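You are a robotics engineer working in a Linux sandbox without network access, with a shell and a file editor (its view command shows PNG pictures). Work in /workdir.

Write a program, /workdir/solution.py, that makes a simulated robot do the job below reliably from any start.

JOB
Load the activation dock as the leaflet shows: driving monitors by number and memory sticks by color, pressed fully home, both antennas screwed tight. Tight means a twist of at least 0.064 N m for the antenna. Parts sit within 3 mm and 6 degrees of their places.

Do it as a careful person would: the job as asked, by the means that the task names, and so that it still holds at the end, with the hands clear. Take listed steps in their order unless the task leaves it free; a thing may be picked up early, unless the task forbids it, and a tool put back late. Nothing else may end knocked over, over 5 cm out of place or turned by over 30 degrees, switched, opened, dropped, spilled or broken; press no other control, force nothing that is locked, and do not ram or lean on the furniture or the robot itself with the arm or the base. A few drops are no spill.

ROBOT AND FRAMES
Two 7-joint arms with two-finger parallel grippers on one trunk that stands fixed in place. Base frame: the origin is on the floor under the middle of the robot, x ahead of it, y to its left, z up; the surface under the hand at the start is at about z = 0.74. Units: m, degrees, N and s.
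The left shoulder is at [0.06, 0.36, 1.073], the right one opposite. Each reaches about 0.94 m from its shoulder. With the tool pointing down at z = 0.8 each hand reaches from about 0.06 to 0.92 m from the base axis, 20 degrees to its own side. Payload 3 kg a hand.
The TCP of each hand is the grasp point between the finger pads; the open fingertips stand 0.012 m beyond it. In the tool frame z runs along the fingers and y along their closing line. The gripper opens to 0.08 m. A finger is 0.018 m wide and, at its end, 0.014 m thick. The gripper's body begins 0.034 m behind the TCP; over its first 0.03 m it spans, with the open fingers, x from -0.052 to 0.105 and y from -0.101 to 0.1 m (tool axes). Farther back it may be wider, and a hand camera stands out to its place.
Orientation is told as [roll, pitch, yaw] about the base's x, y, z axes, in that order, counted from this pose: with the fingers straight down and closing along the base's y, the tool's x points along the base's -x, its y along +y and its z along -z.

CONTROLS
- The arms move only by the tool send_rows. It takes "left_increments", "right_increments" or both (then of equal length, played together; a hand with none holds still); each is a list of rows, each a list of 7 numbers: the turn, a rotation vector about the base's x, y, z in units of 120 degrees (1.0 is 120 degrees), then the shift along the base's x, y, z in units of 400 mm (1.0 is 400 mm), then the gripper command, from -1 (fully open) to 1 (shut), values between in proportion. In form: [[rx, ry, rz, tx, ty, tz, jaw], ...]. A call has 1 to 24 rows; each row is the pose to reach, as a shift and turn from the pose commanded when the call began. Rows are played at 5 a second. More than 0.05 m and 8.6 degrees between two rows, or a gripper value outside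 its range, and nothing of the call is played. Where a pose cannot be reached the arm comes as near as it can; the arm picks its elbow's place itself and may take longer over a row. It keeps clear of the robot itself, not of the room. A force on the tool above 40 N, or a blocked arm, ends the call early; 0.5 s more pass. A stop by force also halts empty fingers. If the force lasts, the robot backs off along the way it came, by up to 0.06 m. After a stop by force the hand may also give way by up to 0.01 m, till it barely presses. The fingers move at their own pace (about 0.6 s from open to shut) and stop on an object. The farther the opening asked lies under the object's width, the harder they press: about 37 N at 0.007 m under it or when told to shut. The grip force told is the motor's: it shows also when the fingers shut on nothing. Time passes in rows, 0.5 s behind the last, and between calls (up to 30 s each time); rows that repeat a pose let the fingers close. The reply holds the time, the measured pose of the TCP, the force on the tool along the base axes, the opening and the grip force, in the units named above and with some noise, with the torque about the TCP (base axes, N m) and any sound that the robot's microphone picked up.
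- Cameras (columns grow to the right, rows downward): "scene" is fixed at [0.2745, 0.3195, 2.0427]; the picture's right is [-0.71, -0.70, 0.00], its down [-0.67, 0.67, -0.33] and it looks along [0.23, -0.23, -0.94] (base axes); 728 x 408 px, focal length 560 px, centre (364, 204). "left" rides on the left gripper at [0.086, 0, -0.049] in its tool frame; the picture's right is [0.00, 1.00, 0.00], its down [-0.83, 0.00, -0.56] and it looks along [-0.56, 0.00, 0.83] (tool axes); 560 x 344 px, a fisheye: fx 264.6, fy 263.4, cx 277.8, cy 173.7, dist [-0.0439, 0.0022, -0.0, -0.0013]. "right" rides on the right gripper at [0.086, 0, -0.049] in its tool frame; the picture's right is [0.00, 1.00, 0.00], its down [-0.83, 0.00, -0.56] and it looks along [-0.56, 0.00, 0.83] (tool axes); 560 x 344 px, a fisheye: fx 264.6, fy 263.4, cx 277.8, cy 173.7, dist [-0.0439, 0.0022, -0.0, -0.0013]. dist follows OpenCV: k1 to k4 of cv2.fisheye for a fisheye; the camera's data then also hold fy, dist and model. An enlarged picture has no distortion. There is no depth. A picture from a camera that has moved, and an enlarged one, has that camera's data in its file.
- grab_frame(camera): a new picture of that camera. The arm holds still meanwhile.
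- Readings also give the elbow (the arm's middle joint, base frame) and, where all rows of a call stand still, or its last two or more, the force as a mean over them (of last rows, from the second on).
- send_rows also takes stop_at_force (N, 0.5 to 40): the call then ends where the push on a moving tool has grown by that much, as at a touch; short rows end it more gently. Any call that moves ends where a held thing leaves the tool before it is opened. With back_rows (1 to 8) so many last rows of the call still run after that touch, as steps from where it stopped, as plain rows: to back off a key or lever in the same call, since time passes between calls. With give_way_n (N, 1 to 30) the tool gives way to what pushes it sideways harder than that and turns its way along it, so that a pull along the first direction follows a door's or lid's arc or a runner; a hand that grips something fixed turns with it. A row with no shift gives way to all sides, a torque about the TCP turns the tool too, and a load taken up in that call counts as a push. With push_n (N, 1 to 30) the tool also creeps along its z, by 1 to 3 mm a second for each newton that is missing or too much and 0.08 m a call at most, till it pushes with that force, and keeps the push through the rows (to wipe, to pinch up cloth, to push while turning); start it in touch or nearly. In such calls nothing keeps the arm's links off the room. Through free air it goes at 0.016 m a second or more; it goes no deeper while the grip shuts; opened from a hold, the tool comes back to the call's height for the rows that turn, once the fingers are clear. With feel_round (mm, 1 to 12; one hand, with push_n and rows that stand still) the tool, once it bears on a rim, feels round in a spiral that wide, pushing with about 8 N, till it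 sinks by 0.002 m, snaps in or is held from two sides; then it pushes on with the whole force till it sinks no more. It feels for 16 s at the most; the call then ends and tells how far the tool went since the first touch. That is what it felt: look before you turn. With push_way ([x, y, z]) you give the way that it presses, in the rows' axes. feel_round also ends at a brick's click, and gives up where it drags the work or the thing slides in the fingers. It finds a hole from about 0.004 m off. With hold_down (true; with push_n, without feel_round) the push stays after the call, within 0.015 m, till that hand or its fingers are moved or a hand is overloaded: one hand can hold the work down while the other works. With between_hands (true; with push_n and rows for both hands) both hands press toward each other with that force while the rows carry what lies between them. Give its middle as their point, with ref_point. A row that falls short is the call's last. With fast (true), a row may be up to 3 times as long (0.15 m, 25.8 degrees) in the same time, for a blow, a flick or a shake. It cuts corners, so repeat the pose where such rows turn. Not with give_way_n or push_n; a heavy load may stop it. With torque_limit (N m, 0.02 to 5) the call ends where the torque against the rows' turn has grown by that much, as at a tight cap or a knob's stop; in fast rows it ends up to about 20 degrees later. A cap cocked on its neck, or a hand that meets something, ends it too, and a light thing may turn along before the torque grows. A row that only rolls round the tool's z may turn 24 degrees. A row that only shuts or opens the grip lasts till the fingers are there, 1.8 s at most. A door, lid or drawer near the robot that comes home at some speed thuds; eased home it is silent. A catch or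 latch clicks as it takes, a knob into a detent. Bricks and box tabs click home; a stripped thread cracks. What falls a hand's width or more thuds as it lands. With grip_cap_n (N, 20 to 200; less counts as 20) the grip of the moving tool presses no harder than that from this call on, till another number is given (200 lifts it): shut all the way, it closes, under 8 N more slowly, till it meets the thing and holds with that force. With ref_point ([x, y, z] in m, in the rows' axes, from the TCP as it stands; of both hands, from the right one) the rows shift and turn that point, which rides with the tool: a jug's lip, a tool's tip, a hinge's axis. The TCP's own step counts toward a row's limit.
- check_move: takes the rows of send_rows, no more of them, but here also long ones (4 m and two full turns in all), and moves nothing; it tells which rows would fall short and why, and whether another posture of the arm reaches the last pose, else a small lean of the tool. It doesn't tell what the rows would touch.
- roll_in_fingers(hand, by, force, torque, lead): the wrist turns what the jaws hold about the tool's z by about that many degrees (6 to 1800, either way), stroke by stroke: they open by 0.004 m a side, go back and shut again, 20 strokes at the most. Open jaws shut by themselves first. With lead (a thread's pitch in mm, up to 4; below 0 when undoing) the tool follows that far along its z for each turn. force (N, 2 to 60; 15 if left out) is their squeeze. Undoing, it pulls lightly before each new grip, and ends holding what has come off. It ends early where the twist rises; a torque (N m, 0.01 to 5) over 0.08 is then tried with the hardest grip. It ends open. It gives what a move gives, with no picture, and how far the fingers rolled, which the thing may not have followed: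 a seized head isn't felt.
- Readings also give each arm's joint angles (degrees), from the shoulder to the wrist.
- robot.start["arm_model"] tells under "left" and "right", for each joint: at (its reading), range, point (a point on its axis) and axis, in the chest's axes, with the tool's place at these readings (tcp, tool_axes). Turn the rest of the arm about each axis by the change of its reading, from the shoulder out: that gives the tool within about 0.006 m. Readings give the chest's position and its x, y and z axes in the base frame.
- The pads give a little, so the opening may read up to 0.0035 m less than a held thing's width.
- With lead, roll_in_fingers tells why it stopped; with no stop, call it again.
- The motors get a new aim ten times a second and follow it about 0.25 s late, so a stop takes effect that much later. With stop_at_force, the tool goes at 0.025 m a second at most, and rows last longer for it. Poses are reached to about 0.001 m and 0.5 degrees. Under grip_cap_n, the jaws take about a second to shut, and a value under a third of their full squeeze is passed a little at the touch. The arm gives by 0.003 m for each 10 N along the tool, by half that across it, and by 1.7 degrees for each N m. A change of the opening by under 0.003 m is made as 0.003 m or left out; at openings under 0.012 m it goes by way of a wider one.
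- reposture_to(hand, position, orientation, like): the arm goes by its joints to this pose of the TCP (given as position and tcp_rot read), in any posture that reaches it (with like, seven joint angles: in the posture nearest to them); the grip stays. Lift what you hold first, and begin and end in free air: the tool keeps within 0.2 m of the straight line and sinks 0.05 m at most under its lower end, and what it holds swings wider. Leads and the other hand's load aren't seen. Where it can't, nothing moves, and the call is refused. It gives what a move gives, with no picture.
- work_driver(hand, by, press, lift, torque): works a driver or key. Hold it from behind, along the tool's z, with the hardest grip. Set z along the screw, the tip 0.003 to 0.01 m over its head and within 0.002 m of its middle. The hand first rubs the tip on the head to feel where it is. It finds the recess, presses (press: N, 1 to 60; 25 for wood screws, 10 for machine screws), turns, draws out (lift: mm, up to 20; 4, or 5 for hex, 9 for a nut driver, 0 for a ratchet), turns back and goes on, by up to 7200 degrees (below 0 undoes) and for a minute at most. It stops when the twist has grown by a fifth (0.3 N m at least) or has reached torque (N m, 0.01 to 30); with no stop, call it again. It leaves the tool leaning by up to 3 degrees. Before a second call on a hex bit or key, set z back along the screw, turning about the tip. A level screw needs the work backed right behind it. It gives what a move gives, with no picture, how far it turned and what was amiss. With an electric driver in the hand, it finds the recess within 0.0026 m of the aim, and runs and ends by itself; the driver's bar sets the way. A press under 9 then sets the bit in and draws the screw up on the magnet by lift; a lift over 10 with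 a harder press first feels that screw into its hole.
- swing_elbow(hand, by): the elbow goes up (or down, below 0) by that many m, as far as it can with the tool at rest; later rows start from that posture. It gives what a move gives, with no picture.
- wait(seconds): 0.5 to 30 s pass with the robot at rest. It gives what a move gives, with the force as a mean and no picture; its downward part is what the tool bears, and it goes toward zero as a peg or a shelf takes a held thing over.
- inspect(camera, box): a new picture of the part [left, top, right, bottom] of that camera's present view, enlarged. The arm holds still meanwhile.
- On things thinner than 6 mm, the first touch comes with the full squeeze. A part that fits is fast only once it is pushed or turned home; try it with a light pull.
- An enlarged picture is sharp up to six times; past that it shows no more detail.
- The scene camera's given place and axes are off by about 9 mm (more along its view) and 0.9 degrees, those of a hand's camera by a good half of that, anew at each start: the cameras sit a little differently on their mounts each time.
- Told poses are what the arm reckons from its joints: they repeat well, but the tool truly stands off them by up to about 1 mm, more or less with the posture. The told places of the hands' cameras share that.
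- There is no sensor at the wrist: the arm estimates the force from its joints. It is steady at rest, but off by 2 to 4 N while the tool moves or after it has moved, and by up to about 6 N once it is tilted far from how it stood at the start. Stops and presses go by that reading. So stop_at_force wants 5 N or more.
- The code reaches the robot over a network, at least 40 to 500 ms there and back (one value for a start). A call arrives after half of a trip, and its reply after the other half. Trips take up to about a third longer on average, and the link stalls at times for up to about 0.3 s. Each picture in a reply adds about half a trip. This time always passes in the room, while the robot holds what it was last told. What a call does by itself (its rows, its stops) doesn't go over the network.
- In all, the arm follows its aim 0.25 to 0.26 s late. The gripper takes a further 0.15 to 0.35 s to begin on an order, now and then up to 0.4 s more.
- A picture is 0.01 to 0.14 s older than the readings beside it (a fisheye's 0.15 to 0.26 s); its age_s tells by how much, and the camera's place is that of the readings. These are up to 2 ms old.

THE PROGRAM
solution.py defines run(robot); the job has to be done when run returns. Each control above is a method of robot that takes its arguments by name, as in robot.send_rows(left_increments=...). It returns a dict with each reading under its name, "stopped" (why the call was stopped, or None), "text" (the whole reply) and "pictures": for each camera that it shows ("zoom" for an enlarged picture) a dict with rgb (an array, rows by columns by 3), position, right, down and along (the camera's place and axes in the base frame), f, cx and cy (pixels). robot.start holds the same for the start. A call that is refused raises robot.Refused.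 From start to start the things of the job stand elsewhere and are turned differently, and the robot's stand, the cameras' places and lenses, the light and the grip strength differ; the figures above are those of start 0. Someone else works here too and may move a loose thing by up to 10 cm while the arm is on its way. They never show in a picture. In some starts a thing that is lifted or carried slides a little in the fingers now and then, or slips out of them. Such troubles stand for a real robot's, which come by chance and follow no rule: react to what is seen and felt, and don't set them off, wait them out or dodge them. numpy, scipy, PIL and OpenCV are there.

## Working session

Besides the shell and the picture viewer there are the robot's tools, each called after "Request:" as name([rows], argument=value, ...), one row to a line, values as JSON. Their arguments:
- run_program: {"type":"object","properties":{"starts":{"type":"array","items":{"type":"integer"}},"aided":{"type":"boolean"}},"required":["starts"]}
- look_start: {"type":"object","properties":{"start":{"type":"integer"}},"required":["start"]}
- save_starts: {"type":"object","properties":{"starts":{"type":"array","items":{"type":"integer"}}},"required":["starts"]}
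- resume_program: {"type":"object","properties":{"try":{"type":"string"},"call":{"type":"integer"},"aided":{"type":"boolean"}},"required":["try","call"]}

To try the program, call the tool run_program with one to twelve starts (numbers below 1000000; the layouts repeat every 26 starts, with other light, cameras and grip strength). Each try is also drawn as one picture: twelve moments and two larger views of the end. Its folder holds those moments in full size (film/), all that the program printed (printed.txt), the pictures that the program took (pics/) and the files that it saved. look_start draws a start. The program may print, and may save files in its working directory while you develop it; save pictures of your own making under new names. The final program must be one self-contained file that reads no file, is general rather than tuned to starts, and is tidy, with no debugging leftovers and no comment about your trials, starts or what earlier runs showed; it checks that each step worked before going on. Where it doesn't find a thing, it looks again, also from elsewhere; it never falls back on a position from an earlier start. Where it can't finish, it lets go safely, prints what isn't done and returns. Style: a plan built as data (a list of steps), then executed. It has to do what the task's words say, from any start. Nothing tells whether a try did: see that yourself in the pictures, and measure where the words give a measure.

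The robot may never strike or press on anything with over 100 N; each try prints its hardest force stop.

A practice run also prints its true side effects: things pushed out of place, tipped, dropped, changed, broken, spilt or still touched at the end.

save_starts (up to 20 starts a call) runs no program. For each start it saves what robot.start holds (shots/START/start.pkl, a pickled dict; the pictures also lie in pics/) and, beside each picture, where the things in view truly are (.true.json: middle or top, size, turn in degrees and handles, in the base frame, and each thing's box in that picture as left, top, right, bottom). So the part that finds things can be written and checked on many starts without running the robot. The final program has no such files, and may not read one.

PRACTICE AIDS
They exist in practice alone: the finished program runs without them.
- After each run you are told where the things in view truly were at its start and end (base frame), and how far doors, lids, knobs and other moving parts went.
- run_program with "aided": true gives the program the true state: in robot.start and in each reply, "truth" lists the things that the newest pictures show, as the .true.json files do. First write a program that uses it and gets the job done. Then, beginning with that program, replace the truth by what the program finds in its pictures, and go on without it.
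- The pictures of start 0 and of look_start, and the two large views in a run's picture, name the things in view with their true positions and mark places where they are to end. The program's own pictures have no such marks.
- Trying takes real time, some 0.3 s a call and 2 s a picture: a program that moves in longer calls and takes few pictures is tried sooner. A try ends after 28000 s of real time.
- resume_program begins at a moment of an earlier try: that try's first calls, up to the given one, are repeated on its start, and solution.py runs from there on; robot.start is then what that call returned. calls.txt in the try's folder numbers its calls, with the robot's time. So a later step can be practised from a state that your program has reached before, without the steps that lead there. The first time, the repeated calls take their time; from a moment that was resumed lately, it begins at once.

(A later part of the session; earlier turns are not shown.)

```bash
cd /workdir; cat src/e_plan.py src/f_bench.py
```

```text
# ---------------------------------------------------------------- clearance

def surface_of(pieces, spacing):
    return np.vstack([points for piece in pieces for points in (piece.extremes, piece.surface(spacing))])


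HAND_POINTS = np.vstack([surface_of(HAND[:-1], 9 * MM), surface_of(HAND[-1:], 25 * MM)])
FINGER_POINTS = surface_of(FINGER, 5.5 * MM)


def finger_points(opening):
    """Points on both fingers, for one opening or for an array of them."""
    one = FINGER_POINTS + np.multiply.outer(opening, Y / 2)[..., None, :]
    return np.concatenate([one, one * (1, -1, 1)], axis=-2)


def carried(frames, points):
    """The points, given in each of the frames, in the base frame."""
    frames = np.float32(frames)
    return np.float32(points) @ frames[:, :3, :3].transpose(0, 2, 1) + frames[:, None, :3, 3]


class Relief:
    """The heights of all known things over the table, a millimetre a cell."""

    CORNER, CELLS = (0.2, -0.8), (1100, 1500)

    def __init__(self, bodies):
        heights = np.full(self.CELLS, TABLE, np.float32)
        for frame, pieces in bodies:
            for piece in pieces:
                (x0, x1), (y0, y1) = ((cells.min(), cells.max() + 1)
                                      for cells in self.cells(apply(frame, piece.extremes)))
                spots = np.mgrid[x0:x1, y0:y1].reshape(2, -1).T * MM + self.CORNER
                sky = np.r_[spots.mean(axis=0), 100.0]
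                at = piece.crossing(apply(inverse(frame), sky),
                                    apply(inverse(frame), np.c_[spots, np.full(len(spots), TABLE)]))
                top = (sky[2] + at * (TABLE - sky[2])).reshape(x1 - x0, y1 - y0)
                heights[x0:x1, y0:y1] = np.maximum(heights[x0:x1, y0:y1], top)
        self.maps = {0: heights}

    def cells(self, points):
        return tuple(np.int32(np.clip((points[..., axis] - corner) / MM + 0.5, 0, cells - 1))
                     for axis, (corner, cells) in enumerate(zip(self.CORNER, self.CELLS)))

    def under(self, points, margin):
        """The greatest height within a margin (mm) of each point."""
        if margin not in self.maps:
            disc = cv2.getStructuringElement(cv2.MORPH_ELLIPSE, (2 * abs(margin) + 1,) * 2)
            self.maps[margin] = (cv2.dilate if margin > 0 else cv2.erode)(self.maps[0], disc)
        return self.maps[margin][self.cells(points)]

    def headroom(self, points, margin):
        """How far each set of points could sink before it meets something."""
        return (points[..., 2] - self.under(points, margin)).min(axis=-1)

    def crowding(self, tools, widths):
        """A cost for how tight it is for a hand at each pose, and how far it may open there."""
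        costs, openings = np.full(len(tools), np.inf), widths.copy()
        todo = np.arange(len(tools))
        for play, margin, cost in ((7, 5, 0.0), (5, 3, 0.3), (3, 2, 1.0), (2, 1, 2.0), (2, -2, 6.0)):
            openings[todo] = widths[todo] + 2 * play * MM
            free = self.headroom(carried(tools[todo], finger_points(openings[todo])), margin) > 1.8 * MM
            costs[todo[free]], todo = cost, todo[~free]
        todo = np.flatnonzero(np.isfinite(costs))
        for margin, cost in ((11, 0.5), (6, 1.0), (3, np.inf)):
            todo = todo[self.headroom(carried(tools[todo], HAND_POINTS), margin) < margin * MM]
            costs[todo] += cost
        return costs, openings


# ---------------------------------------------------------------- choosing grasps

PAD = np.array([(x, 0, z) for x in np.linspace(-8, 8, 7) for z in np.linspace(-6, 11, 7)]) * MM
MOST_TILT = 66


@dataclass
class Transfer:
    """One way to take a part and set it down."""

    cost: float
    arm: Arm
    pick: np.ndarray     # the tool's pose where it takes the part
    grip: np.ndarray     # the part's pose in the tool
    goal: np.ndarray     # the part's pose where it is set down
    width: float
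    opening: float

    @property
    def place(self):
        return self.goal @ inverse(self.grip)


def spun(frame, step):
    return [frame @ pose(rotation=turn(Z, angle)) for angle in range(0, 360, step)]


def grasps(part, frame):
    """All ways to take a part with level jaws: tool poses, grips, widths, spans and drawbacks."""
    frames = [frame]
    if part.round:
        frame = frame @ pose(rotation=turn(Z, heading(frame[2, :2])))
        frames = spun(frame, 20)[:9] if abs(frame[2, 2]) > 0.95 else [frame]
    low, high = np.array(part.core) * MM
    found = []
    for frame, (axis, width, drawback) in itertools.product(frames, part.grips):
        closing = frame[:3, :3] @ axis
        level = unit(closing * (1, 1, 0))
        slant = angle_between(closing, level)
        if slant > 36:
            continue
        settled = turned(frame, np.cross(closing, level), slant)
        span = max(width, 2 * np.abs((apply(frame, part.corners) - frame[:3, 3]) @ level).max())
        across = np.eye(3)[axis == 0]
        middle = across.T @ across @ (low + high) / 2
        spots = middle + np.array(list(itertools.product(range(-15, 16, 3), repeat=2))) @ across * MM
        upright = frame[2, 2] > 0.95
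        for half_turn, pitch in itertools.product((-90, 90), range(-64, 65, 8 if upright else 4)):
            tools = np.tile(tool_pose((0, 0, 0), heading(level) + half_turn, pitch), (len(spots), 1, 1))
            tools[:, :3, 3] = apply(settled, spots)
            grips = np.linalg.inv(tools) @ settled
            pads = carried(inverse(settled) @ tools, PAD)
            touch = (((pads >= low) & (pads <= high)) | (axis != 0)).all(axis=-1)
            hold = touch.mean(axis=1) / min(1, np.abs(across @ (high - low)).min() / 0.018)
            contact = (pads * touch[..., None]).sum(axis=1) / np.maximum(touch.sum(axis=1), 1)[:, None]
            flaws = (drawback + slant / 15 + 2 * np.maximum(0, 1 - hold)
                     + np.linalg.norm((contact - middle) * (1, 1, 0.4) * (axis == 0), axis=1) / 0.012)
            sound = ((hold > 0.25) & (carried(grips, part.corners)[..., 2].min(axis=1) > -0.030)
                     & (carried(tools, FINGER[0].extremes)[..., 2].min(axis=1) > TABLE + 1.8 * MM))
            found += [(tools[i], grips[i], width, span, flaws[i]) for i in np.flatnonzero(sound)]
    return [np.array(column) for column in zip(*found)]


def effort(arm, tools):
    """A cost for leaning and straining; endless where the arm cannot go."""
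    strain, lean = arm.strain(tools), tilt(tools)
    return np.where((strain < 0.9) & (lean <= MOST_TILT), 2.5 * strain + lean / 50, np.inf)


def transfers(part, frame, goals, arms, relief):
    """The best ways to bring a part from a pose to one of the (pose, cost) goals, best first."""
    options = grasps(part, frame)
    if not options or not goals:
        return []
    picks, grips, widths, spans, flaws = options
    targets, holds = np.array([goal for goal, _ in goals]), np.linalg.inv(grips)
    pairs = [np.empty((0, 4))]
    for number, arm in enumerate(arms):
        start = flaws + effort(arm, picks)
        for index, (goal, cost) in enumerate(goals):
            ups = goal[2, :3] @ holds[:, :3, :3]
            able = np.flatnonzero(np.isfinite(start) & (np.abs(ups[:, 1]) < 0.1) & (ups[:, 2] < -0.4))
            costs = cost + start[able] + effort(arm, goal @ holds[able])
            pairs.append(np.c_[costs, np.tile((number, index), (len(able), 1)), able][np.isfinite(costs)])
    costs, (arm_of, goal_of, grasp_of) = np.vstack(pairs)[:, 0], np.vstack(pairs)[:, 1:].astype(int).T
    room, openings = np.full(len(picks), np.inf), spans.copy()
    used = np.unique(grasp_of)
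    room[used], openings[used] = relief.crowding(picks[used], spans[used])
    costs += room[grasp_of]
    order = np.argsort(costs)[:min(np.isfinite(costs).sum(), 8000)]
    best = {}
    for first in range(0, len(order), 200):
        batch = order[first:first + 200]
        if costs[batch[0]] > min([transfer.cost + 0.4 for transfer in best.values()], default=np.inf):
            break
        places = targets[goal_of[batch]] @ holds[grasp_of[batch]]
        totals = costs[batch] + relief.crowding(places, widths[grasp_of[batch]])[0]
        for total, place, number, index, i in zip(totals, places, *(of[batch] for of in (arm_of, goal_of, grasp_of))):
            kind = (number, index, widths[i], round(heading(picks[i, :3, 1]) / 60))
            if total < (best[kind].cost if kind in best else np.inf):
                best[kind] = Transfer(total, arms[number], picks[i], grips[i], targets[index],
                                      widths[i], openings[i])
    for transfer in best.values():
        twists = transfer.arm.posture(np.array([transfer.pick, transfer.place]))[3]
        transfer.cost += np.ptp(twists) / 500
    return sorted(best.values(), key=lambda transfer: transfer.cost)


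def free_spots(dock, relief, near, count):
    """Places on the table with room all round, as (point, cost), the roomiest and nearest first."""
    spots = plane_grid(dock @ pose((0, -0.03, -DOCK_HEIGHT)), 0.26, 0.16, 0.02).reshape(-1, 3)
    costs = np.linalg.norm(spots - near, axis=1) * 3 + np.maximum(0, spots[:, 0] - 0.68) * 8
    for margin, cost in ((38, np.inf), (52, 1.0), (70, 0.5), (95, 0.3)):
        ring = np.array([turn(Z, angle) @ X * (margin - 11) * MM for angle in range(0, 360, 12)] + [0 * X])
        costs[(relief.under(spots[:, None] + ring, 11) > TABLE + MM).any(axis=1)] += cost
    chosen = []
    while len(chosen) < count and np.isfinite(costs.min()):
        best = costs.argmin()
        chosen.append((spots[best] * (1, 1, 0) + TABLE * Z, costs[best]))
        costs[np.linalg.norm(spots - spots[best], axis=1) < 0.05] = np.inf
    return chosen


def resting(part, spots, attitude):
    """Goals that have the part rest in an attitude at the spots, turned every way."""
    height = -(part.corners @ attitude.T)[:, 2].min()
    return [(pose(spot + height * Z, turn(Z, yaw) @ attitude), cost)
            for spot, cost in spots for yaw in range(0, 360, 30)]


def onward(part, frame, home, arms, relief, spots):
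    """Transfers to the part's place; for a monitor that is not upright, to stand it on the table."""
    if part.number and frame[2, 2] < 0.9:
        return transfers(part, frame, resting(part, spots, np.eye(3)), arms, relief)
    homes = [home] if part.number else spun(home, 20 if part.round else 180)
    return transfers(part, frame, [(goal, 0) for goal in homes], arms, relief)


def detours(part, frame, home, arms, relief, spots):
    """Transfers that only move the part to where it can be taken better, best first."""
    attitudes = [turn(X, 90), turn(X, -90)] + [np.eye(3)] * bool(part.number)
    goals = [goal for attitude in attitudes for goal in resting(part, spots, attitude)]
    found, following = [], {}
    for transfer in transfers(part, frame, goals, arms, relief):
        key = transfer.goal.tobytes()
        if key not in following and len(following) < 12:
            following[key] = onward(part, transfer.goal, home, arms, relief, spots)
        if following.get(key):
            transfer.cost += following[key][0].cost
            found.append(transfer)
    return sorted(found, key=lambda transfer: transfer.cost)


def routes(part, home, arms, relief, dock):
    """The transfers worth trying next for a part, best first."""
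    spots = free_spots(dock, relief, (part.centre + home[:3, 3]) / 2, 3)
    found = onward(part, part.pose, home, arms, relief, spots)
    if not found or found[0].cost > 9:
        found += detours(part, part.pose, home, arms, relief, spots)
    return sorted(found, key=lambda transfer: transfer.cost)


# ---------------------------------------------------------------- keeping track of the table

PARK = (0.42, 0.5, 1.02)

# The left hand's stations for a survey (the right's are mirrored): place from the dock, yaw, pitch.
STATIONS = (((-0.12, 0.24, 0.20), 0, 15), ((-0.09, 0.11, 0.15), 0, 0), ((-0.05, 0.04, 0.20), -90, 5),
            ((-0.02, 0.02, 0.18), -180, 32), ((-0.06, 0.24, 0.20), -180, 30), ((-0.05, 0.27, 0.20), -90, 10))
# Each new survey looks from elsewhere: a shift and a turn of all stations.
DETOURS = (((0, 0, 0), 0), ((-0.04, 0.02, 0.01), 15), ((0.02, -0.02, 0.04), -15), ((-0.07, 0.05, 0.03), 30))


class Lost(Trouble):
    """A thing is not where it was last seen."""


class Bench:
    """What is known of the table, and the moves and looks that keep it up to date."""

    def __init__(self, robot, parts):
        readings = dict(robot.start)
        self.arms = [Arm(robot, side, readings) for side in ("left", "right")]
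        self.robot, self.parts = robot, parts
        self.dock, self.fixtures, self.active = None, {}, None
        self.done, self.surveys = set(), 0

    def bodies(self, without=None):
        return [*self.fixtures.values(), *((part.pose, part.shape) for part in self.parts
                                           if part is not without and part.pose is not None)]

    def relief(self, without=None):
        return Relief([(self.dock, NEIGHBOUR_SHAPE)] + self.bodies(without))

    # -- getting about

    def park(self, arm):
        rest = tool_pose(np.array(PARK) * (1, arm.sign, 1))
        if self.fixtures:
            self.travel(arm, rest, least=0.93)
        else:
            arm.move(raised(arm.tool, 0.95), rest)
        self.active = None

    def use(self, arm):
        """Only one hand at a time is over the table."""
        if self.active not in (None, arm):
            self.park(self.active)
        self.active = arm

    def travel(self, arm, goal, load=None, least=0.0):
        """Goes up, across and down to a pose, no higher than need be. A load is (part, grip)."""
        self.use(arm)
        points = np.vstack([HAND_POINTS, finger_points(max(arm.width, arm.opening))]
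                           + ([apply(load[1], surface_of(load[0].shape, 6 * MM))] if load else []))
        stops = [arm.tool, goal]
        if arm.strain(np.array(arm.line(*stops))).max() > 0.9:
            line = arm.line(*stops, pace=0.3)
            middle = line[len(line) // 2]
            stops.insert(1, arm.within_reach(tool_pose(middle[:3, 3], tool_angles(middle)[0])))
        path = np.array([stops[0]] + [point for leg in zip(stops, stops[1:])
                                      for point in arm.line(*leg, pace=0.25)])
        headroom = self.relief(load and load[0]).headroom(carried(path, points), 11)
        height = max(least, (path[:, 2, 3] - headroom).max() + 14 * MM)
        stops = [raised(stop, height) for stop in stops]
        arm.move(stops[0], stops[0], *stops[1:], stops[-1], goal)

    # -- surveying

    def tour(self, arm, calibrating=False):
        """Takes wide views from all stations; also close views of the dock and the pads."""
        self.use(arm)
        wide, close = [], []
        aside, swing = DETOURS[self.surveys % len(DETOURS)]
        for index, (offset, yaw, pitch) in enumerate(STATIONS):
            place = self.dock[:3, 3] + np.add(offset, aside) * (1, arm.sign, 1)
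            station = arm.within_reach(tool_pose(place, (yaw + swing) * arm.sign, pitch))
            if self.fixtures and index == 0:
                self.travel(arm, station, least=0.93)
            else:
                arm.move(station)
            if index == 0:
                arm.set_opening(OPEN)
            wide.append(arm.snap())
            if calibrating and index == 1:
                close.append(arm.zoom(apply(arm.tool, cube(3 * MM * Z, (0.014, 0.052, 0.013)))))
            if calibrating and index in (1, 2, 3):
                close.append(arm.zoom(apply(self.dock, cube(0, (0.17, 0.08, 0)))))
        return wide, close

    def calibrate(self):
        """Finds the dock and sets both hand cameras by it; returns the wide views taken."""
        for arm in self.arms:
            self.park(arm)
        scene = View(self.robot.grab_frame(camera="scene")["pictures"]["scene"])
        try:
            self.dock = spot_dock([scene])[0]
        except Trouble:
            self.arms[0].move(tool_pose((0.55, 0.15, 1.05)))
            self.active = self.arms[0]
            self.dock = spot_dock([self.arms[0].snap()])[0]
        views = []
        for arm in self.arms:
            wide, (pads, *close) = self.tour(arm, calibrating=True)
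            dock, clearest = spot_dock(close)
            dock, _ = fit([clearest], DOCK_EDGES, dock, springs([FREE, FREE, 3, 300, 300, FREE]), (6, 3, 2))
            arm.white = dock_white(clearest, dock)
            dock, arm.mount, agreement = calibrate(close, pads, dock, arm.white)
            if agreement < 0.75:
                raise Trouble(f"the {arm.side} camera could not be set by the dock")
            if not views:
                self.dock = flat_pose(*dock[:2, 3], TABLE + DOCK_HEIGHT, heading(dock[:3, 0]))
            arm.shift = self.dock[:3, 3] - dock[:3, 3]
            for view in wide:
                view.adjust(arm.white, arm.mount, arm.shift)
            views += wide
        return views

    def survey(self, views=None):
        """Finds the holders and all parts that are not yet home."""
        if views is None:
            arms = sorted(self.arms, key=lambda arm: arm is not self.active)
            views = [view for arm in arms for view in self.tour(arm)[0]]
        self.surveys += 1
        seen = {"dock": (self.dock, DOCK_SHAPE + DOCK_PRINT),
                "leaflet": (spot_leaflet(views, self.dock), LEAFLET_SHAPE),
                "left holder": (spot_holder(views, self.dock, 1), HOLDER_SHAPE),
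                "right holder": (spot_holder(views, self.dock, -1), HOLDER_SHAPE)}
        self.fixtures.update((name, body) for name, body in seen.items() if body[0] is not None)
        loose = {part: part.pose for part in self.parts if part not in self.done}
        for part in loose:
            part.pose = None
        for part in loose:
            bodies, best = self.bodies(), 0.3
            for place in likely_places(views, self.dock, part.shape[0].colour, bodies, 6):
                frame, agreement = search([view for view in views if view.shows(place)], place, part, bodies)
                if agreement > best:
                    part.pose, best = frame, agreement + 0.15
                if best > 0.55:
                    break
        for part, last_seen in loose.items():
            part.pose = last_seen if part.pose is None else part.pose
        twins = [part for part in loose if part.round and part.pose is not None]
        for part, frame in zip(twins, sorted((twin.pose for twin in twins), key=lambda f: -f[1, 3])):
            part.pose = frame

    # -- looking closely

    def vantage(self, arm, part, earlier=None):
        """A pose for a close look at a part, from another side than an earlier look; and its cost."""
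        tools, costs = [], []
        for yaw, pitch, distance in itertools.product(range(-180, 180, 20), (-12, 0, 15, 28),
                                                      (0.135, 0.165, 0.2, 0.25)):
            tool = tool_pose((0, 0, 0), yaw, pitch)
            camera = tool @ CAMERA
            tools.append(shifted(tool, part.centre - camera[:3, 3] - distance * camera[:3, 2]))
            costs.append(8 * distance)
        tools = np.array(tools)
        eyes = (tools @ CAMERA)[:, :3, 3]
        costs += 3 * arm.strain(tools) + np.where(arm.strain(tools) < 0.7, 0, np.inf)
        costs += np.abs(arm.posture(tools)[3] - arm.posture(arm.tool)[3]) / 400
        hand = np.vstack([HAND_POINTS, finger_points(OPEN)])
        costs[self.relief().headroom(carried(tools, hand), 11) < 25 * MM] = np.inf
        if earlier:
            costs += np.maximum(0, 50 - angle_between(eyes - part.centre, earlier.eye - part.centre)) / 8
        bodies, outline = self.bodies(part), apply(part.pose, surface_of(part.shape[:1], 10 * MM))
        order = np.argsort(costs)[:30]
        costs = costs[order] + [4 * hidden(eyes[i], outline, bodies).mean() for i in order]
        return tools[order[costs.argmin()]], costs.min()

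    def examine(self, part):
        """Measures a part's pose from two close views, and reads an upright monitor's number."""
        if part.pose is None:
            raise Lost(f"the {part.name} was not found")
        arm = min(self.arms, key=lambda arm: self.vantage(arm, part)[1] + 0.7 * (arm is not self.active))
        views = []
        for _ in range(2):
            tool, cost = self.vantage(arm, part, views[0] if views else None)
            if not np.isfinite(cost):
                raise Lost(f"the {part.name} is out of reach")
            self.travel(arm, tool)
            if arm.opening < OPEN:
                arm.set_opening(OPEN)
            views.append(arm.zoom(cube(part.centre, 0.038)))
        bodies = self.bodies(part)
        frame, agreement = refine(views, part.pose, part, bodies)
        if agreement < 0.65:
            other = refine(views, search(views, part.centre, part, bodies)[0], part, bodies)
            frame, agreement = max((frame, agreement), other, key=lambda found: found[1])
        if agreement < 0.42:
            raise Lost(f"the {part.name} is not where it was")
        if part.number and frame[2, 2] > 0.9:
            number, frame = read_number(views, frame)
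            if number != part.number:
                raise Lost(f"the number on {part.name} could not be read")
        part.pose = frame
        return agreement
```

```bash
cd /workdir; cat src/g_job.py; cat trace.py resume.py
```

```text
# ---------------------------------------------------------------- handling

SQUEEZE = 2.5 * MM           # a part is carried with the jaws set this far under its width
TWIST = 0.09                 # N m, well above what counts as tight
LEAD = 0.7 * MM              # of the antennas' thread


def misfit(part):
    """How far a part is from its place: sideways, upwards, and turned (degrees)."""
    offset = part.centre - part.home[:3, 3]
    homes = [part.home] if part.number else spun(part.home, 180)
    angle = (angle_between(part.pose[:3, 2], Z) if part.round
             else min(gap(part.pose, home)[1] for home in homes))
    return np.linalg.norm(offset[:2]), offset[2], angle


def is_started(part):
    """Whether the part stands upright in its socket or on its stud, however deep."""
    aside, above, angle = misfit(part)
    return aside < 3 * MM and above < 9.5 * MM and angle < (6 if part.round else 3.5)


def is_home(part):
    aside, above, angle = misfit(part)
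    return aside < 2.8 * MM and above < 2.2 * MM and angle < 5


class Fitter:
    """Brings parts to their places."""

    def __init__(self, bench):
        self.bench = bench
        self.held = None      # the part, its transfer and the pose it was taken from
        self.tried = []       # the picks made so far

    def choose(self, part):
        """The best transfer that the robot says it can reach, and not one that has just failed."""
        bench = self.bench

        def cost(transfer):
            gaps = (gap(transfer.pick, pick) for pick in self.tried)
            return transfer.cost + 2 * sum(distance < 6 * MM and angle < 12 for distance, angle in gaps)

        options = routes(part, part.home, bench.arms, bench.relief(part), bench.dock)
        for transfer in sorted(options, key=cost)[:8]:
            pick, place = transfer.pick, transfer.place
            bench.use(transfer.arm)
            if transfer.arm.reaches([shifted(pick, 0.05 * Z), pick, shifted(pick, 0.05 * Z),
                                     shifted(place, 0.05 * Z), place]):
                self.tried.append(pick)
                return transfer
        raise Lost(f"there is no way to take the {part.name}")

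    def take(self, part, transfer):
        bench, arm = self.bench, transfer.arm
        hand = carried(transfer.pick[None], np.vstack([HAND_POINTS, finger_points(arm.opening)]))
        lift = max(0.03, 14 * MM - bench.relief().headroom(hand, 11)[0]) * Z
        bench.travel(arm, shifted(transfer.pick, lift))
        if arm.opening < OPEN:
            arm.set_opening(min(OPEN, transfer.opening + 0.02))
        seen, agreement = fit([arm.zoom(cube(part.centre, 0.036))], silhouette(part.shape), part.pose,
                              springs([FREE, FREE, 30, FIXED, FIXED, FIXED if part.round else 3]),
                              (4, 2.5, 1.5, 1), bench.bodies(part))
        if agreement < 0.35 or gap(seen, part.pose)[0] > 4 * MM:
            raise Trouble(f"the {part.name} has moved")
        pick, part.pose = seen @ inverse(part.pose) @ transfer.pick, seen
        arm.opening = transfer.opening
        arm.follow([shifted(pick, lift)] * 4)
        arm.settle(shifted(pick, lift))
        if arm.lower(pick) > 3 * MM:
            raise Lost(f"the hand met something on its way down to the {part.name}")
        arm.set_opening(transfer.width - SQUEEZE)
        if not arm.holding or abs(arm.width - transfer.width) > 2 * MM:
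            raise Trouble(f"the {part.name} was missed")
        self.held = part, transfer, part.pose
        arm.move(shifted(arm.tool, 0.018 * Z), pace=0.3)

    def look_at_grip(self, part, transfer):
        """Measures how the part really sits between the fingers; it may have slid or swung."""
        arm = transfer.arm
        view = arm.zoom(cube((arm.tool @ transfer.grip)[:3, 3], 0.034))
        best = 0.0
        for sag, swing, firmness in ((0, 0, FIXED), (6, 0, FIXED), (0, 0, FREE), (2, 12, FREE), (2, -12, FREE)):
            start = turned(shifted(view.tool @ transfer.grip, -sag * MM * Z), view.tool[:3, 1], swing)
            stiffness = springs([1, 1, 1, FIXED, firmness, FIXED], view.tool[:3, :3])
            frame, agreement = fit([view], silhouette(part.shape), start, stiffness, (5, 4, 2.5, 1.5, 1, 0.7))
            if agreement > best + 0.12:
                grip, best = inverse(view.tool) @ frame, agreement
            if best > 0.6:
                break
        if best < 0.4 or not arm.holding:
            raise Trouble(f"the {part.name} is not in the hand as it should be")
        transfer.grip = grip
        return best

    def look_at_dock(self, arm, part):
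        """The dock's pose as this hand sees it from where it stands."""
        bench = self.bench
        view = arm.zoom(cube(part.home[:3, 3] - part.seat * Z, (0.10, 0.10, 0)))
        dock, agreement = fit([view], DOCK_EDGES, bench.dock, springs([1, 1, 3, 1e4, 1e4, 30]),
                              (2.5, 1.5, 1), bench.bodies()[1:])
        return dock if agreement > 0.4 and gap(dock, bench.dock)[0] < 4 * MM else bench.dock

    def bring(self, part, transfer, depth, docking=False):
        """Holds the part just over its goal, lined up by eye; returns the tool's pose at the goal."""
        bench, arm = self.bench, transfer.arm
        bench.travel(arm, shifted(transfer.place, (depth + 16 * MM) * Z), (part, transfer.grip))
        self.look_at_grip(part, transfer)
        part.pose = arm.tool @ transfer.grip
        place = transfer.place
        if docking:
            place = self.look_at_dock(arm, part) @ inverse(bench.dock) @ place
        crowding, _ = bench.relief(part).crowding(shifted(place, MM * Z)[None], np.array([transfer.width]))
        if not np.isfinite(crowding[0]) or arm.strain(place) > 1.1:
            raise Trouble(f"the {part.name} has slid too far in the fingers")
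        arm.move(shifted(place, (depth + 5 * MM) * Z), pace=0.3)
        arm.settle(shifted(place, (depth + 5 * MM) * Z))
        return place

    def let_go(self, arm, part):
        """Opens no wider than there is room for, and rises."""
        _, openings = self.bench.relief(part).crowding(shifted(arm.tool, 2 * MM * Z)[None],
                                                       np.array([arm.width + 1.5 * MM]))
        arm.set_opening(min(OPEN, openings[0]))
        self.held = None
        arm.move(shifted(arm.tool, 0.03 * Z), pace=0.4)

    def set_down(self, part, transfer):
        arm = transfer.arm
        place = self.bring(part, transfer, 0)
        if arm.lower(shifted(place, -1.5 * MM * Z)) > 6 * MM:
            raise Lost(f"the place for the {part.name} is not free")
        part.pose = transfer.goal
        self.let_go(arm, part)

    def plug_in(self, part, transfer):
        """Lowers the part into its socket or on to its stud, and pushes it down."""
        arm = transfer.arm
        depth, entered = (10 * MM, 6 * MM) if part.round else (PLUG_DEPTH, PLUG_DEPTH - 2.5 * MM)
        for _ in range(3):
            place = self.bring(part, transfer, depth, docking=True)
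            rest = arm.force
            if arm.lower(place) > entered:
                arm.press(10, arm.force, feel_round=4)
            if arm.tool[2, 3] - place[2, 3] <= entered:
                break
            arm.ease(rest)
        else:
            raise Trouble(f"the {part.name} does not go in")
        if part.round:
            arm.press(6, rest)
        else:
            arm.set_opening(0)
            arm.push_home(rest)
        arm.ease(rest)
        part.pose = part.home
        self.let_go(arm, part)

    def put_back(self):
        """Sets a held part down where it was taken from."""
        part, transfer, origin = self.held
        arm, place = transfer.arm, origin @ inverse(transfer.grip)
        if tilt(place) > MOST_TILT + 5 or arm.strain(place) > 1:
            place = transfer.pick
        self.bench.travel(arm, shifted(place, 0.03 * Z), (part, transfer.grip))
        arm.lower(place)
        part.pose = origin
        self.let_go(arm, part)

    def recover(self):
        """After trouble: empty hands, clear of the table."""
        arm = self.bench.active
        try:
            if self.held and arm.holding:
                self.put_back()
        except Trouble as trouble:
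            print(trouble)
            if arm.holding:
                arm.lower(shifted(arm.tool, -0.15 * Z))
        self.held = None
        if arm:
            arm.set_opening(min(OPEN, max(arm.opening, arm.width + 8 * MM)))
            arm.follow(arm.line(arm.tool, raised(arm.tool, 0.88), pace=0.5))

    def press_home(self, part):
        """Presses on a plugged part with the tips of the shut fingers."""
        bench = self.bench
        top = apply(part.pose, (0, 0, part.corners[:, 2].max()))
        tools = np.array([tool_pose((0, 0, 0), yaw, pitch) for yaw in range(-180, 180, 15)
                          for pitch in range(-32, 33, 8)])
        tips = carried(tools, FINGER[0].extremes * (1, 0, 1))
        lowest = tips[..., 2] < tips[..., 2].min(axis=1, keepdims=True) + MM
        tools[:, :3, 3] = top - (tips * lowest[..., None]).sum(axis=1) / lowest.sum(axis=1)[:, None]
        crowding = bench.relief(part).crowding(np.array([shifted(tool, -misfit(part)[1] * Z) for tool in tools]),
                                               np.zeros(len(tools)))[0]
        cost, arm, tool = min(((cost, arm, tool) for arm in bench.arms
                               for cost, tool in zip(effort(arm, tools) + crowding, tools)),
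                              key=lambda option: option[0])
        if not np.isfinite(cost):
            raise Trouble(f"there is no way to press on the {part.name}")
        bench.travel(arm, shifted(tool, 0.02 * Z))
        arm.set_opening(0)
        rest = arm.force
        arm.lower(shifted(tool, -2 * MM * Z))
        arm.push_home(rest)
        arm.ease(rest)
        arm.move(shifted(arm.tool, 0.03 * Z))
        part.pose = part.home

    def stroke_poses(self, part):
        """An arm and the longest run of its poses that turns an antenna clockwise, upright if it can be."""
        relief, best = self.bench.relief(part), (-np.inf, None, None)
        for arm, pitch in itertools.product(self.bench.arms, range(-40, 41, 8)):
            tools = np.array([tool_pose(part.centre + 7 * MM * Z, yaw, pitch) for yaw in range(0, 360, 8)])
            tools = tools[np.argsort(-arm.posture(tools)[3])]
            able = (arm.strain(tools) < 0.75) & (relief.crowding(tools, np.full(len(tools), 0.013))[0] < 1.5)
            runs = [[]]
            for tool, good in zip(tools, able):
                if runs[-1] and not (good and -9 < wrapped(tool_angles(tool)[0] - tool_angles(runs[-1][-1])[0]) < 0):
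                    runs.append([])
                if good:
                    runs[-1].append(tool)
            run = max(runs, key=len)
            worth = min(len(run), 24) - abs(pitch) / 4 + 5 * (pitch == 0) - 3 * arm.strain(tools[able]).max(initial=0)
            if len(run) > 3 and worth > best[0]:
                best = worth, arm, run
        if best[1] is None:
            raise Trouble(f"there is no room to turn the {part.name}")
        return best[1], best[2][max(0, len(best[2]) - MOST_ROWS - 1) // 2:][:MOST_ROWS + 1]

    def stroke(self, arm, run, **options):
        """Grips an antenna at full force, turns it through the run of poses and lets go."""
        arm.move(run[0])
        arm.settle(run[0])
        arm.set_opening(0)
        if not (arm.holding and arm.width < 16 * MM):
            raise Trouble("the antenna was missed")
        rest = arm.force
        arm.follow(run[1:], **options)
        if options:
            arm.ease(rest)
        arm.set_opening(0.026)

    def roll(self, arm, degrees):
        """Rolls an antenna in the fingers; returns whether the twist rose to TWIST twice in a row."""
        risen = False
        while degrees > 30:
            reply = arm.call("roll_in_fingers", hand=arm.side, by=min(degrees, 1800), force=25,
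                             torque=TWIST, lead=LEAD / MM)
            arm.opening, rolled = arm.width, reply["fingers rolled"]
            before, risen = risen, "twist" in (reply["stopped"] or "")
            if before and risen and rolled < 30:
                return True
            degrees -= max(rolled, 30)
        return False

    def screw_on(self, part):
        """Turns an antenna down its thread and well beyond, unless its twist is felt to rise first.

        A leaning hand cannot feel the twist. But the full grip slips only far above what counts as
        tight, so an antenna that was down already is tight once it has had those further turns.
        """
        arm, run = self.stroke_poses(part)
        degrees = 360 * (max(0, misfit(part)[1]) / LEAD + 2.5)
        lift = (part.corners[:, 2].max() + 0.02) * Z
        self.bench.travel(arm, shifted(run[0], lift))
        arm.set_opening(0.026)
        arm.settle(shifted(run[0], lift))
        if arm.lower(run[0]) > 3 * MM:
            raise Trouble(f"the hand met something on its way down to the {part.name}")
        self.stroke(arm, run, push_n=5, push_way=[0, 0, -1])
        felt = False
        if tilt(run[0]) < 1:
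            arm.move(run[len(run) // 2])
            felt = self.roll(arm, degrees)
        else:
            for _ in range(int(degrees / 8 / (len(run) - 1))):
                self.stroke(arm, run)
        arm.move(shifted(arm.tool, lift), pace=0.4)
        part.tight, part.pose = felt or is_home(part), part.home

    def install(self, part):
        """Looks at the part and does the next thing it needs, until it is seen to be home."""
        bench, lost, searches, pressed = self.bench, False, 0, False
        for _ in range(16):
            try:
                if lost:
                    if searches == 3:
                        break
                    searches += 1
                    bench.survey()
                bench.examine(part)
                lost = False
                if is_home(part) and (part.tight or not part.round):
                    bench.done.add(part)
                    return
                bench.done.discard(part)
                if is_started(part) and part.round:
                    self.screw_on(part)
                elif is_started(part) and not pressed:
                    pressed = True
                    self.press_home(part)
                else:
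                    transfer = self.choose(part)
                    self.take(part, transfer)
                    part.tight, searches, pressed = False, 0, False
                    docking = gap(transfer.goal, part.home)[0] < MM
                    (self.plug_in if docking else self.set_down)(part, transfer)
            except Trouble as trouble:
                print(trouble)
                lost = isinstance(trouble, Lost) or "left the tool" in str(trouble)
                self.recover()
        bench.done.discard(part)


# ---------------------------------------------------------------- the plan

def make_plan():
    """The leaflet's steps in their order: each part with its place on the dock (mm)."""
    colours = ("red", "yellow", "blue", "white", "green", "orange")
    return ([(monitor(number, colour), SOCKETS[number]) for number, colour in enumerate(colours, 1)]
            + [(stick(colour), place) for colour, place in PORTS.items()]
            + [(antenna(f"{side} antenna"), place) for side, place in STUDS.items()])


def run(robot):
    plan = make_plan()
    bench = Bench(robot, [part for part, _ in plan])
    fitter = Fitter(bench)
    try:
        bench.survey(bench.calibrate())
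        for part, (x, y) in plan:
            part.home = bench.dock @ pose((x * MM, y * MM, part.seat))
        for part, _ in plan:
            fitter.install(part)
        for part, _ in plan:
            if part in bench.done:
                fitter.install(part)
        if bench.active:
            bench.park(bench.active)
    except Trouble as trouble:
        print(trouble)
    missing = [part.name for part, _ in plan if part not in bench.done]
    print("Not done: " + ", ".join(missing) if missing else "The dock is loaded.")


import time, re, pickle, traceback, builtins
np.set_printoptions(suppress=True, linewidth=200, precision=1)
LOGF = open("trace.txt", "w"); STATE = {}
def log(*a):
    r = STATE.get("rd", {})
    builtins.print(f"[{r.get('time_s',0):.0f} c{STATE.get('n',0)}]", *a, file=LOGF, flush=True)
def print(*a):
    log("PRINT", *a); builtins.print(*a)
def true_of(rd, frame, part):
    name = "driving monitor" if part.number else "antenna" if part.round else "memory stick"
    T = [t for t in rd.get("truth") or [] if t["name"] == name]
    if not T: return ""
    t = min(T, key=lambda t: np.linalg.norm(frame[:3, 3] - t["centre"]))
    return f"err={(frame[:3,3]-t['centre'])/MM} tilt={angle_between(frame[:3,2],Z):.1f}/{t['tilt']}"
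def brief(a):
    return f"p={a.tool[:3,3]*1000} ang={tool_angles(a.tool)} F={a.reading('ft_force')} Mz={a.reading('moment')[2]:.3f} w={a.width*1000:.1f}"
_call = Arm.call
def call(self, control, **k):
    STATE["rd"] = self.readings; STATE["n"] = STATE.get("n", 0) + 1
    r = _call(self, control, **k)
    opts = {a: b for a, b in k.items() if "increments" not in a and a != "push_way"}
    if control == "send_rows" and (opts or r["stopped"] or "heard" in r["text"] or abs(self.force[2]) > 12):
        log("     ", self.side[0], opts, brief(self), (r["stopped"] or "")[:70], re.findall(r"heard[^\n]*", r["text"]) or "")
    if control == "inspect": STATE["lens"] = r["pictures"]["zoom"]
    if control == "roll_in_fingers": log("      roll", k["by"], r.get("fingers rolled"), r.get("strokes"), r["stopped"], re.findall(r"heard[^\n]*", r["text"]) or "", brief(self))
    if control == "check_move" and "short" in r["text"]: log("     check", r["text"][:200].replace("\n", " "))
    return r
Arm.call = call
def wrap(cls, name, after):
    f = getattr(cls, name)
    def g(self, *a, **k):
        t0 = time.process_time(); r = f(self, *a, **k); log(name, after(self, r, *a, **k), "cpu%.0f" % (time.process_time() - t0)); return r
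    setattr(cls, name, g)
def dump(b):
    pickle.dump(dict(dock=b.dock, fixtures={k: f for k, (f, s) in b.fixtures.items()}, surveys=b.surveys, tight=[p.tight for p in b.parts], poses=[p.pose for p in b.parts], done=[p in b.done for p in b.parts], active=b.active and b.active.side,
        arms=[dict(white=a.white, mount=a.mount, shift=a.shift, offsets=a.offsets[-12:], opening=a.opening, lens=a.lens) for a in b.arms]), open(f"state_{STATE['n']}.pkl", "wb"))
wrap(Bench, "calibrate", lambda b, r: f"{b.dock[:3,3]*1000} {heading(b.dock[:3,0]):.1f} shift {b.arms[1].shift*1000}")
wrap(Bench, "survey", lambda b, r, *a: f"fix{len(b.fixtures)} " + " ".join(f"{p.name[-9:]}:" + ("None" if p.pose is None else f"{(p.centre*1000).round().astype(int).tolist()}l{angle_between(p.pose[:3,2],Z):.0f}") for p in b.parts if p not in b.done))
wrap(Bench, "examine", lambda b, r, p: f"{p.name} {b.active.side[0]} a={r:.2f} {p.centre*1000} {true_of(b.active.readings,p.pose,p)} misfit={np.array(misfit(p))*(1000,1000,1)}" + (dump(b) or ""))
wrap(Fitter, "choose", lambda f, t, p: f"{t.arm.side[0]} c={t.cost:.1f} w={t.width*1000:.0f}/{t.opening*1000:.0f} pick={tool_angles(t.pick)[:2]} place={tool_angles(t.place)[:2]} goal={t.goal[:3,3]*1000} at={inverse(t.grip)[:3,3]*1000}")
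_lg = Fitter.look_at_grip
def lg(self, p, t):
    g0 = t.grip; r = _lg(self, p, t); d = difference(t.grip, g0)
    pickle.dump(dict(lens=STATE["lens"], name=p.name, number=p.number, grip=g0, truth=t.arm.readings.get("truth"), width=t.arm.width, white=t.arm.white, mount=t.arm.mount, shift=t.arm.shift), open(f"grip_{STATE['n']}.pkl", "wb"))
    log(f"  grip a={r:.2f} d={d[:3]*1000} {np.degrees(d[3:])} w={t.arm.width*1000:.1f}", true_of(t.arm.readings, t.arm.tool @ t.grip, p), "nominal", true_of(t.arm.readings, t.arm.tool @ g0, p)); return r
Fitter.look_at_grip = lg
wrap(Fitter, "look_at_dock", lambda f, r, a, p: f"{(apply(r@inverse(f.bench.dock),p.home[:3,3])-p.home[:3,3])*1000}")
wrap(Arm, "ease", lambda a, r, rest: f"rest={rest} " + brief(a))
wrap(Fitter, "stroke_poses", lambda f, r, p: f"{r[0].side} {len(r[1])} {tool_angles(r[1][0])}")
_run = run
def run(robot):
    try: _run(robot)
    except Exception: log(traceback.format_exc()); raise
    log("END")

def restore(robot, run, n):
    """A bench as dumped at call n (+1) of a run."""
    st = pickle.load(open(f"/workdir/runs/{run}/state_{n}.pkl", "rb"))
    start = pickle.load(open("/workdir/shots/0/start.pkl", "rb"))
    if "lens" in st["arms"][0]: start = {**start, "pictures": {s: a.pop("lens") for s, a in zip(("left", "right"), st["arms"])}}
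    class Fake: pass
    fake = Fake(); fake.start = start
    plan = make_plan(); b = Bench(fake, [p for p, _ in plan]); b.robot = robot
    for a, d in zip(b.arms, st["arms"]): a.robot = robot; a.__dict__.update(d)
    b.dock = st["dock"]; b.active = {a.side: a for a in b.arms}.get(st["active"])
    fx = st["fixtures"]
    if not isinstance(fx, dict): fx = dict(zip(("dock", "leaflet", "left holder", "right holder"), [f for f, _ in fx]))
    b.fixtures = {k: (f, DOCK_SHAPE + DOCK_PRINT if k == "dock" else LEAFLET_SHAPE if k == "leaflet" else HOLDER_SHAPE) for k, f in fx.items()}
    b.surveys = st.get("surveys", 1)
    for p, t in zip(b.parts, st.get("tight", [])): p.tight = t
    for (p, (x, y)), f, d in zip(plan, st["poses"], st["done"]):
        p.pose = f; p.home = b.dock @ pose((x * MM, y * MM, p.seat))
        if d: b.done.add(p)
    STATE["n"] = n + 1
    b.arms[0].call("wait", seconds=0.5)
    return b, Fitter(b)
```

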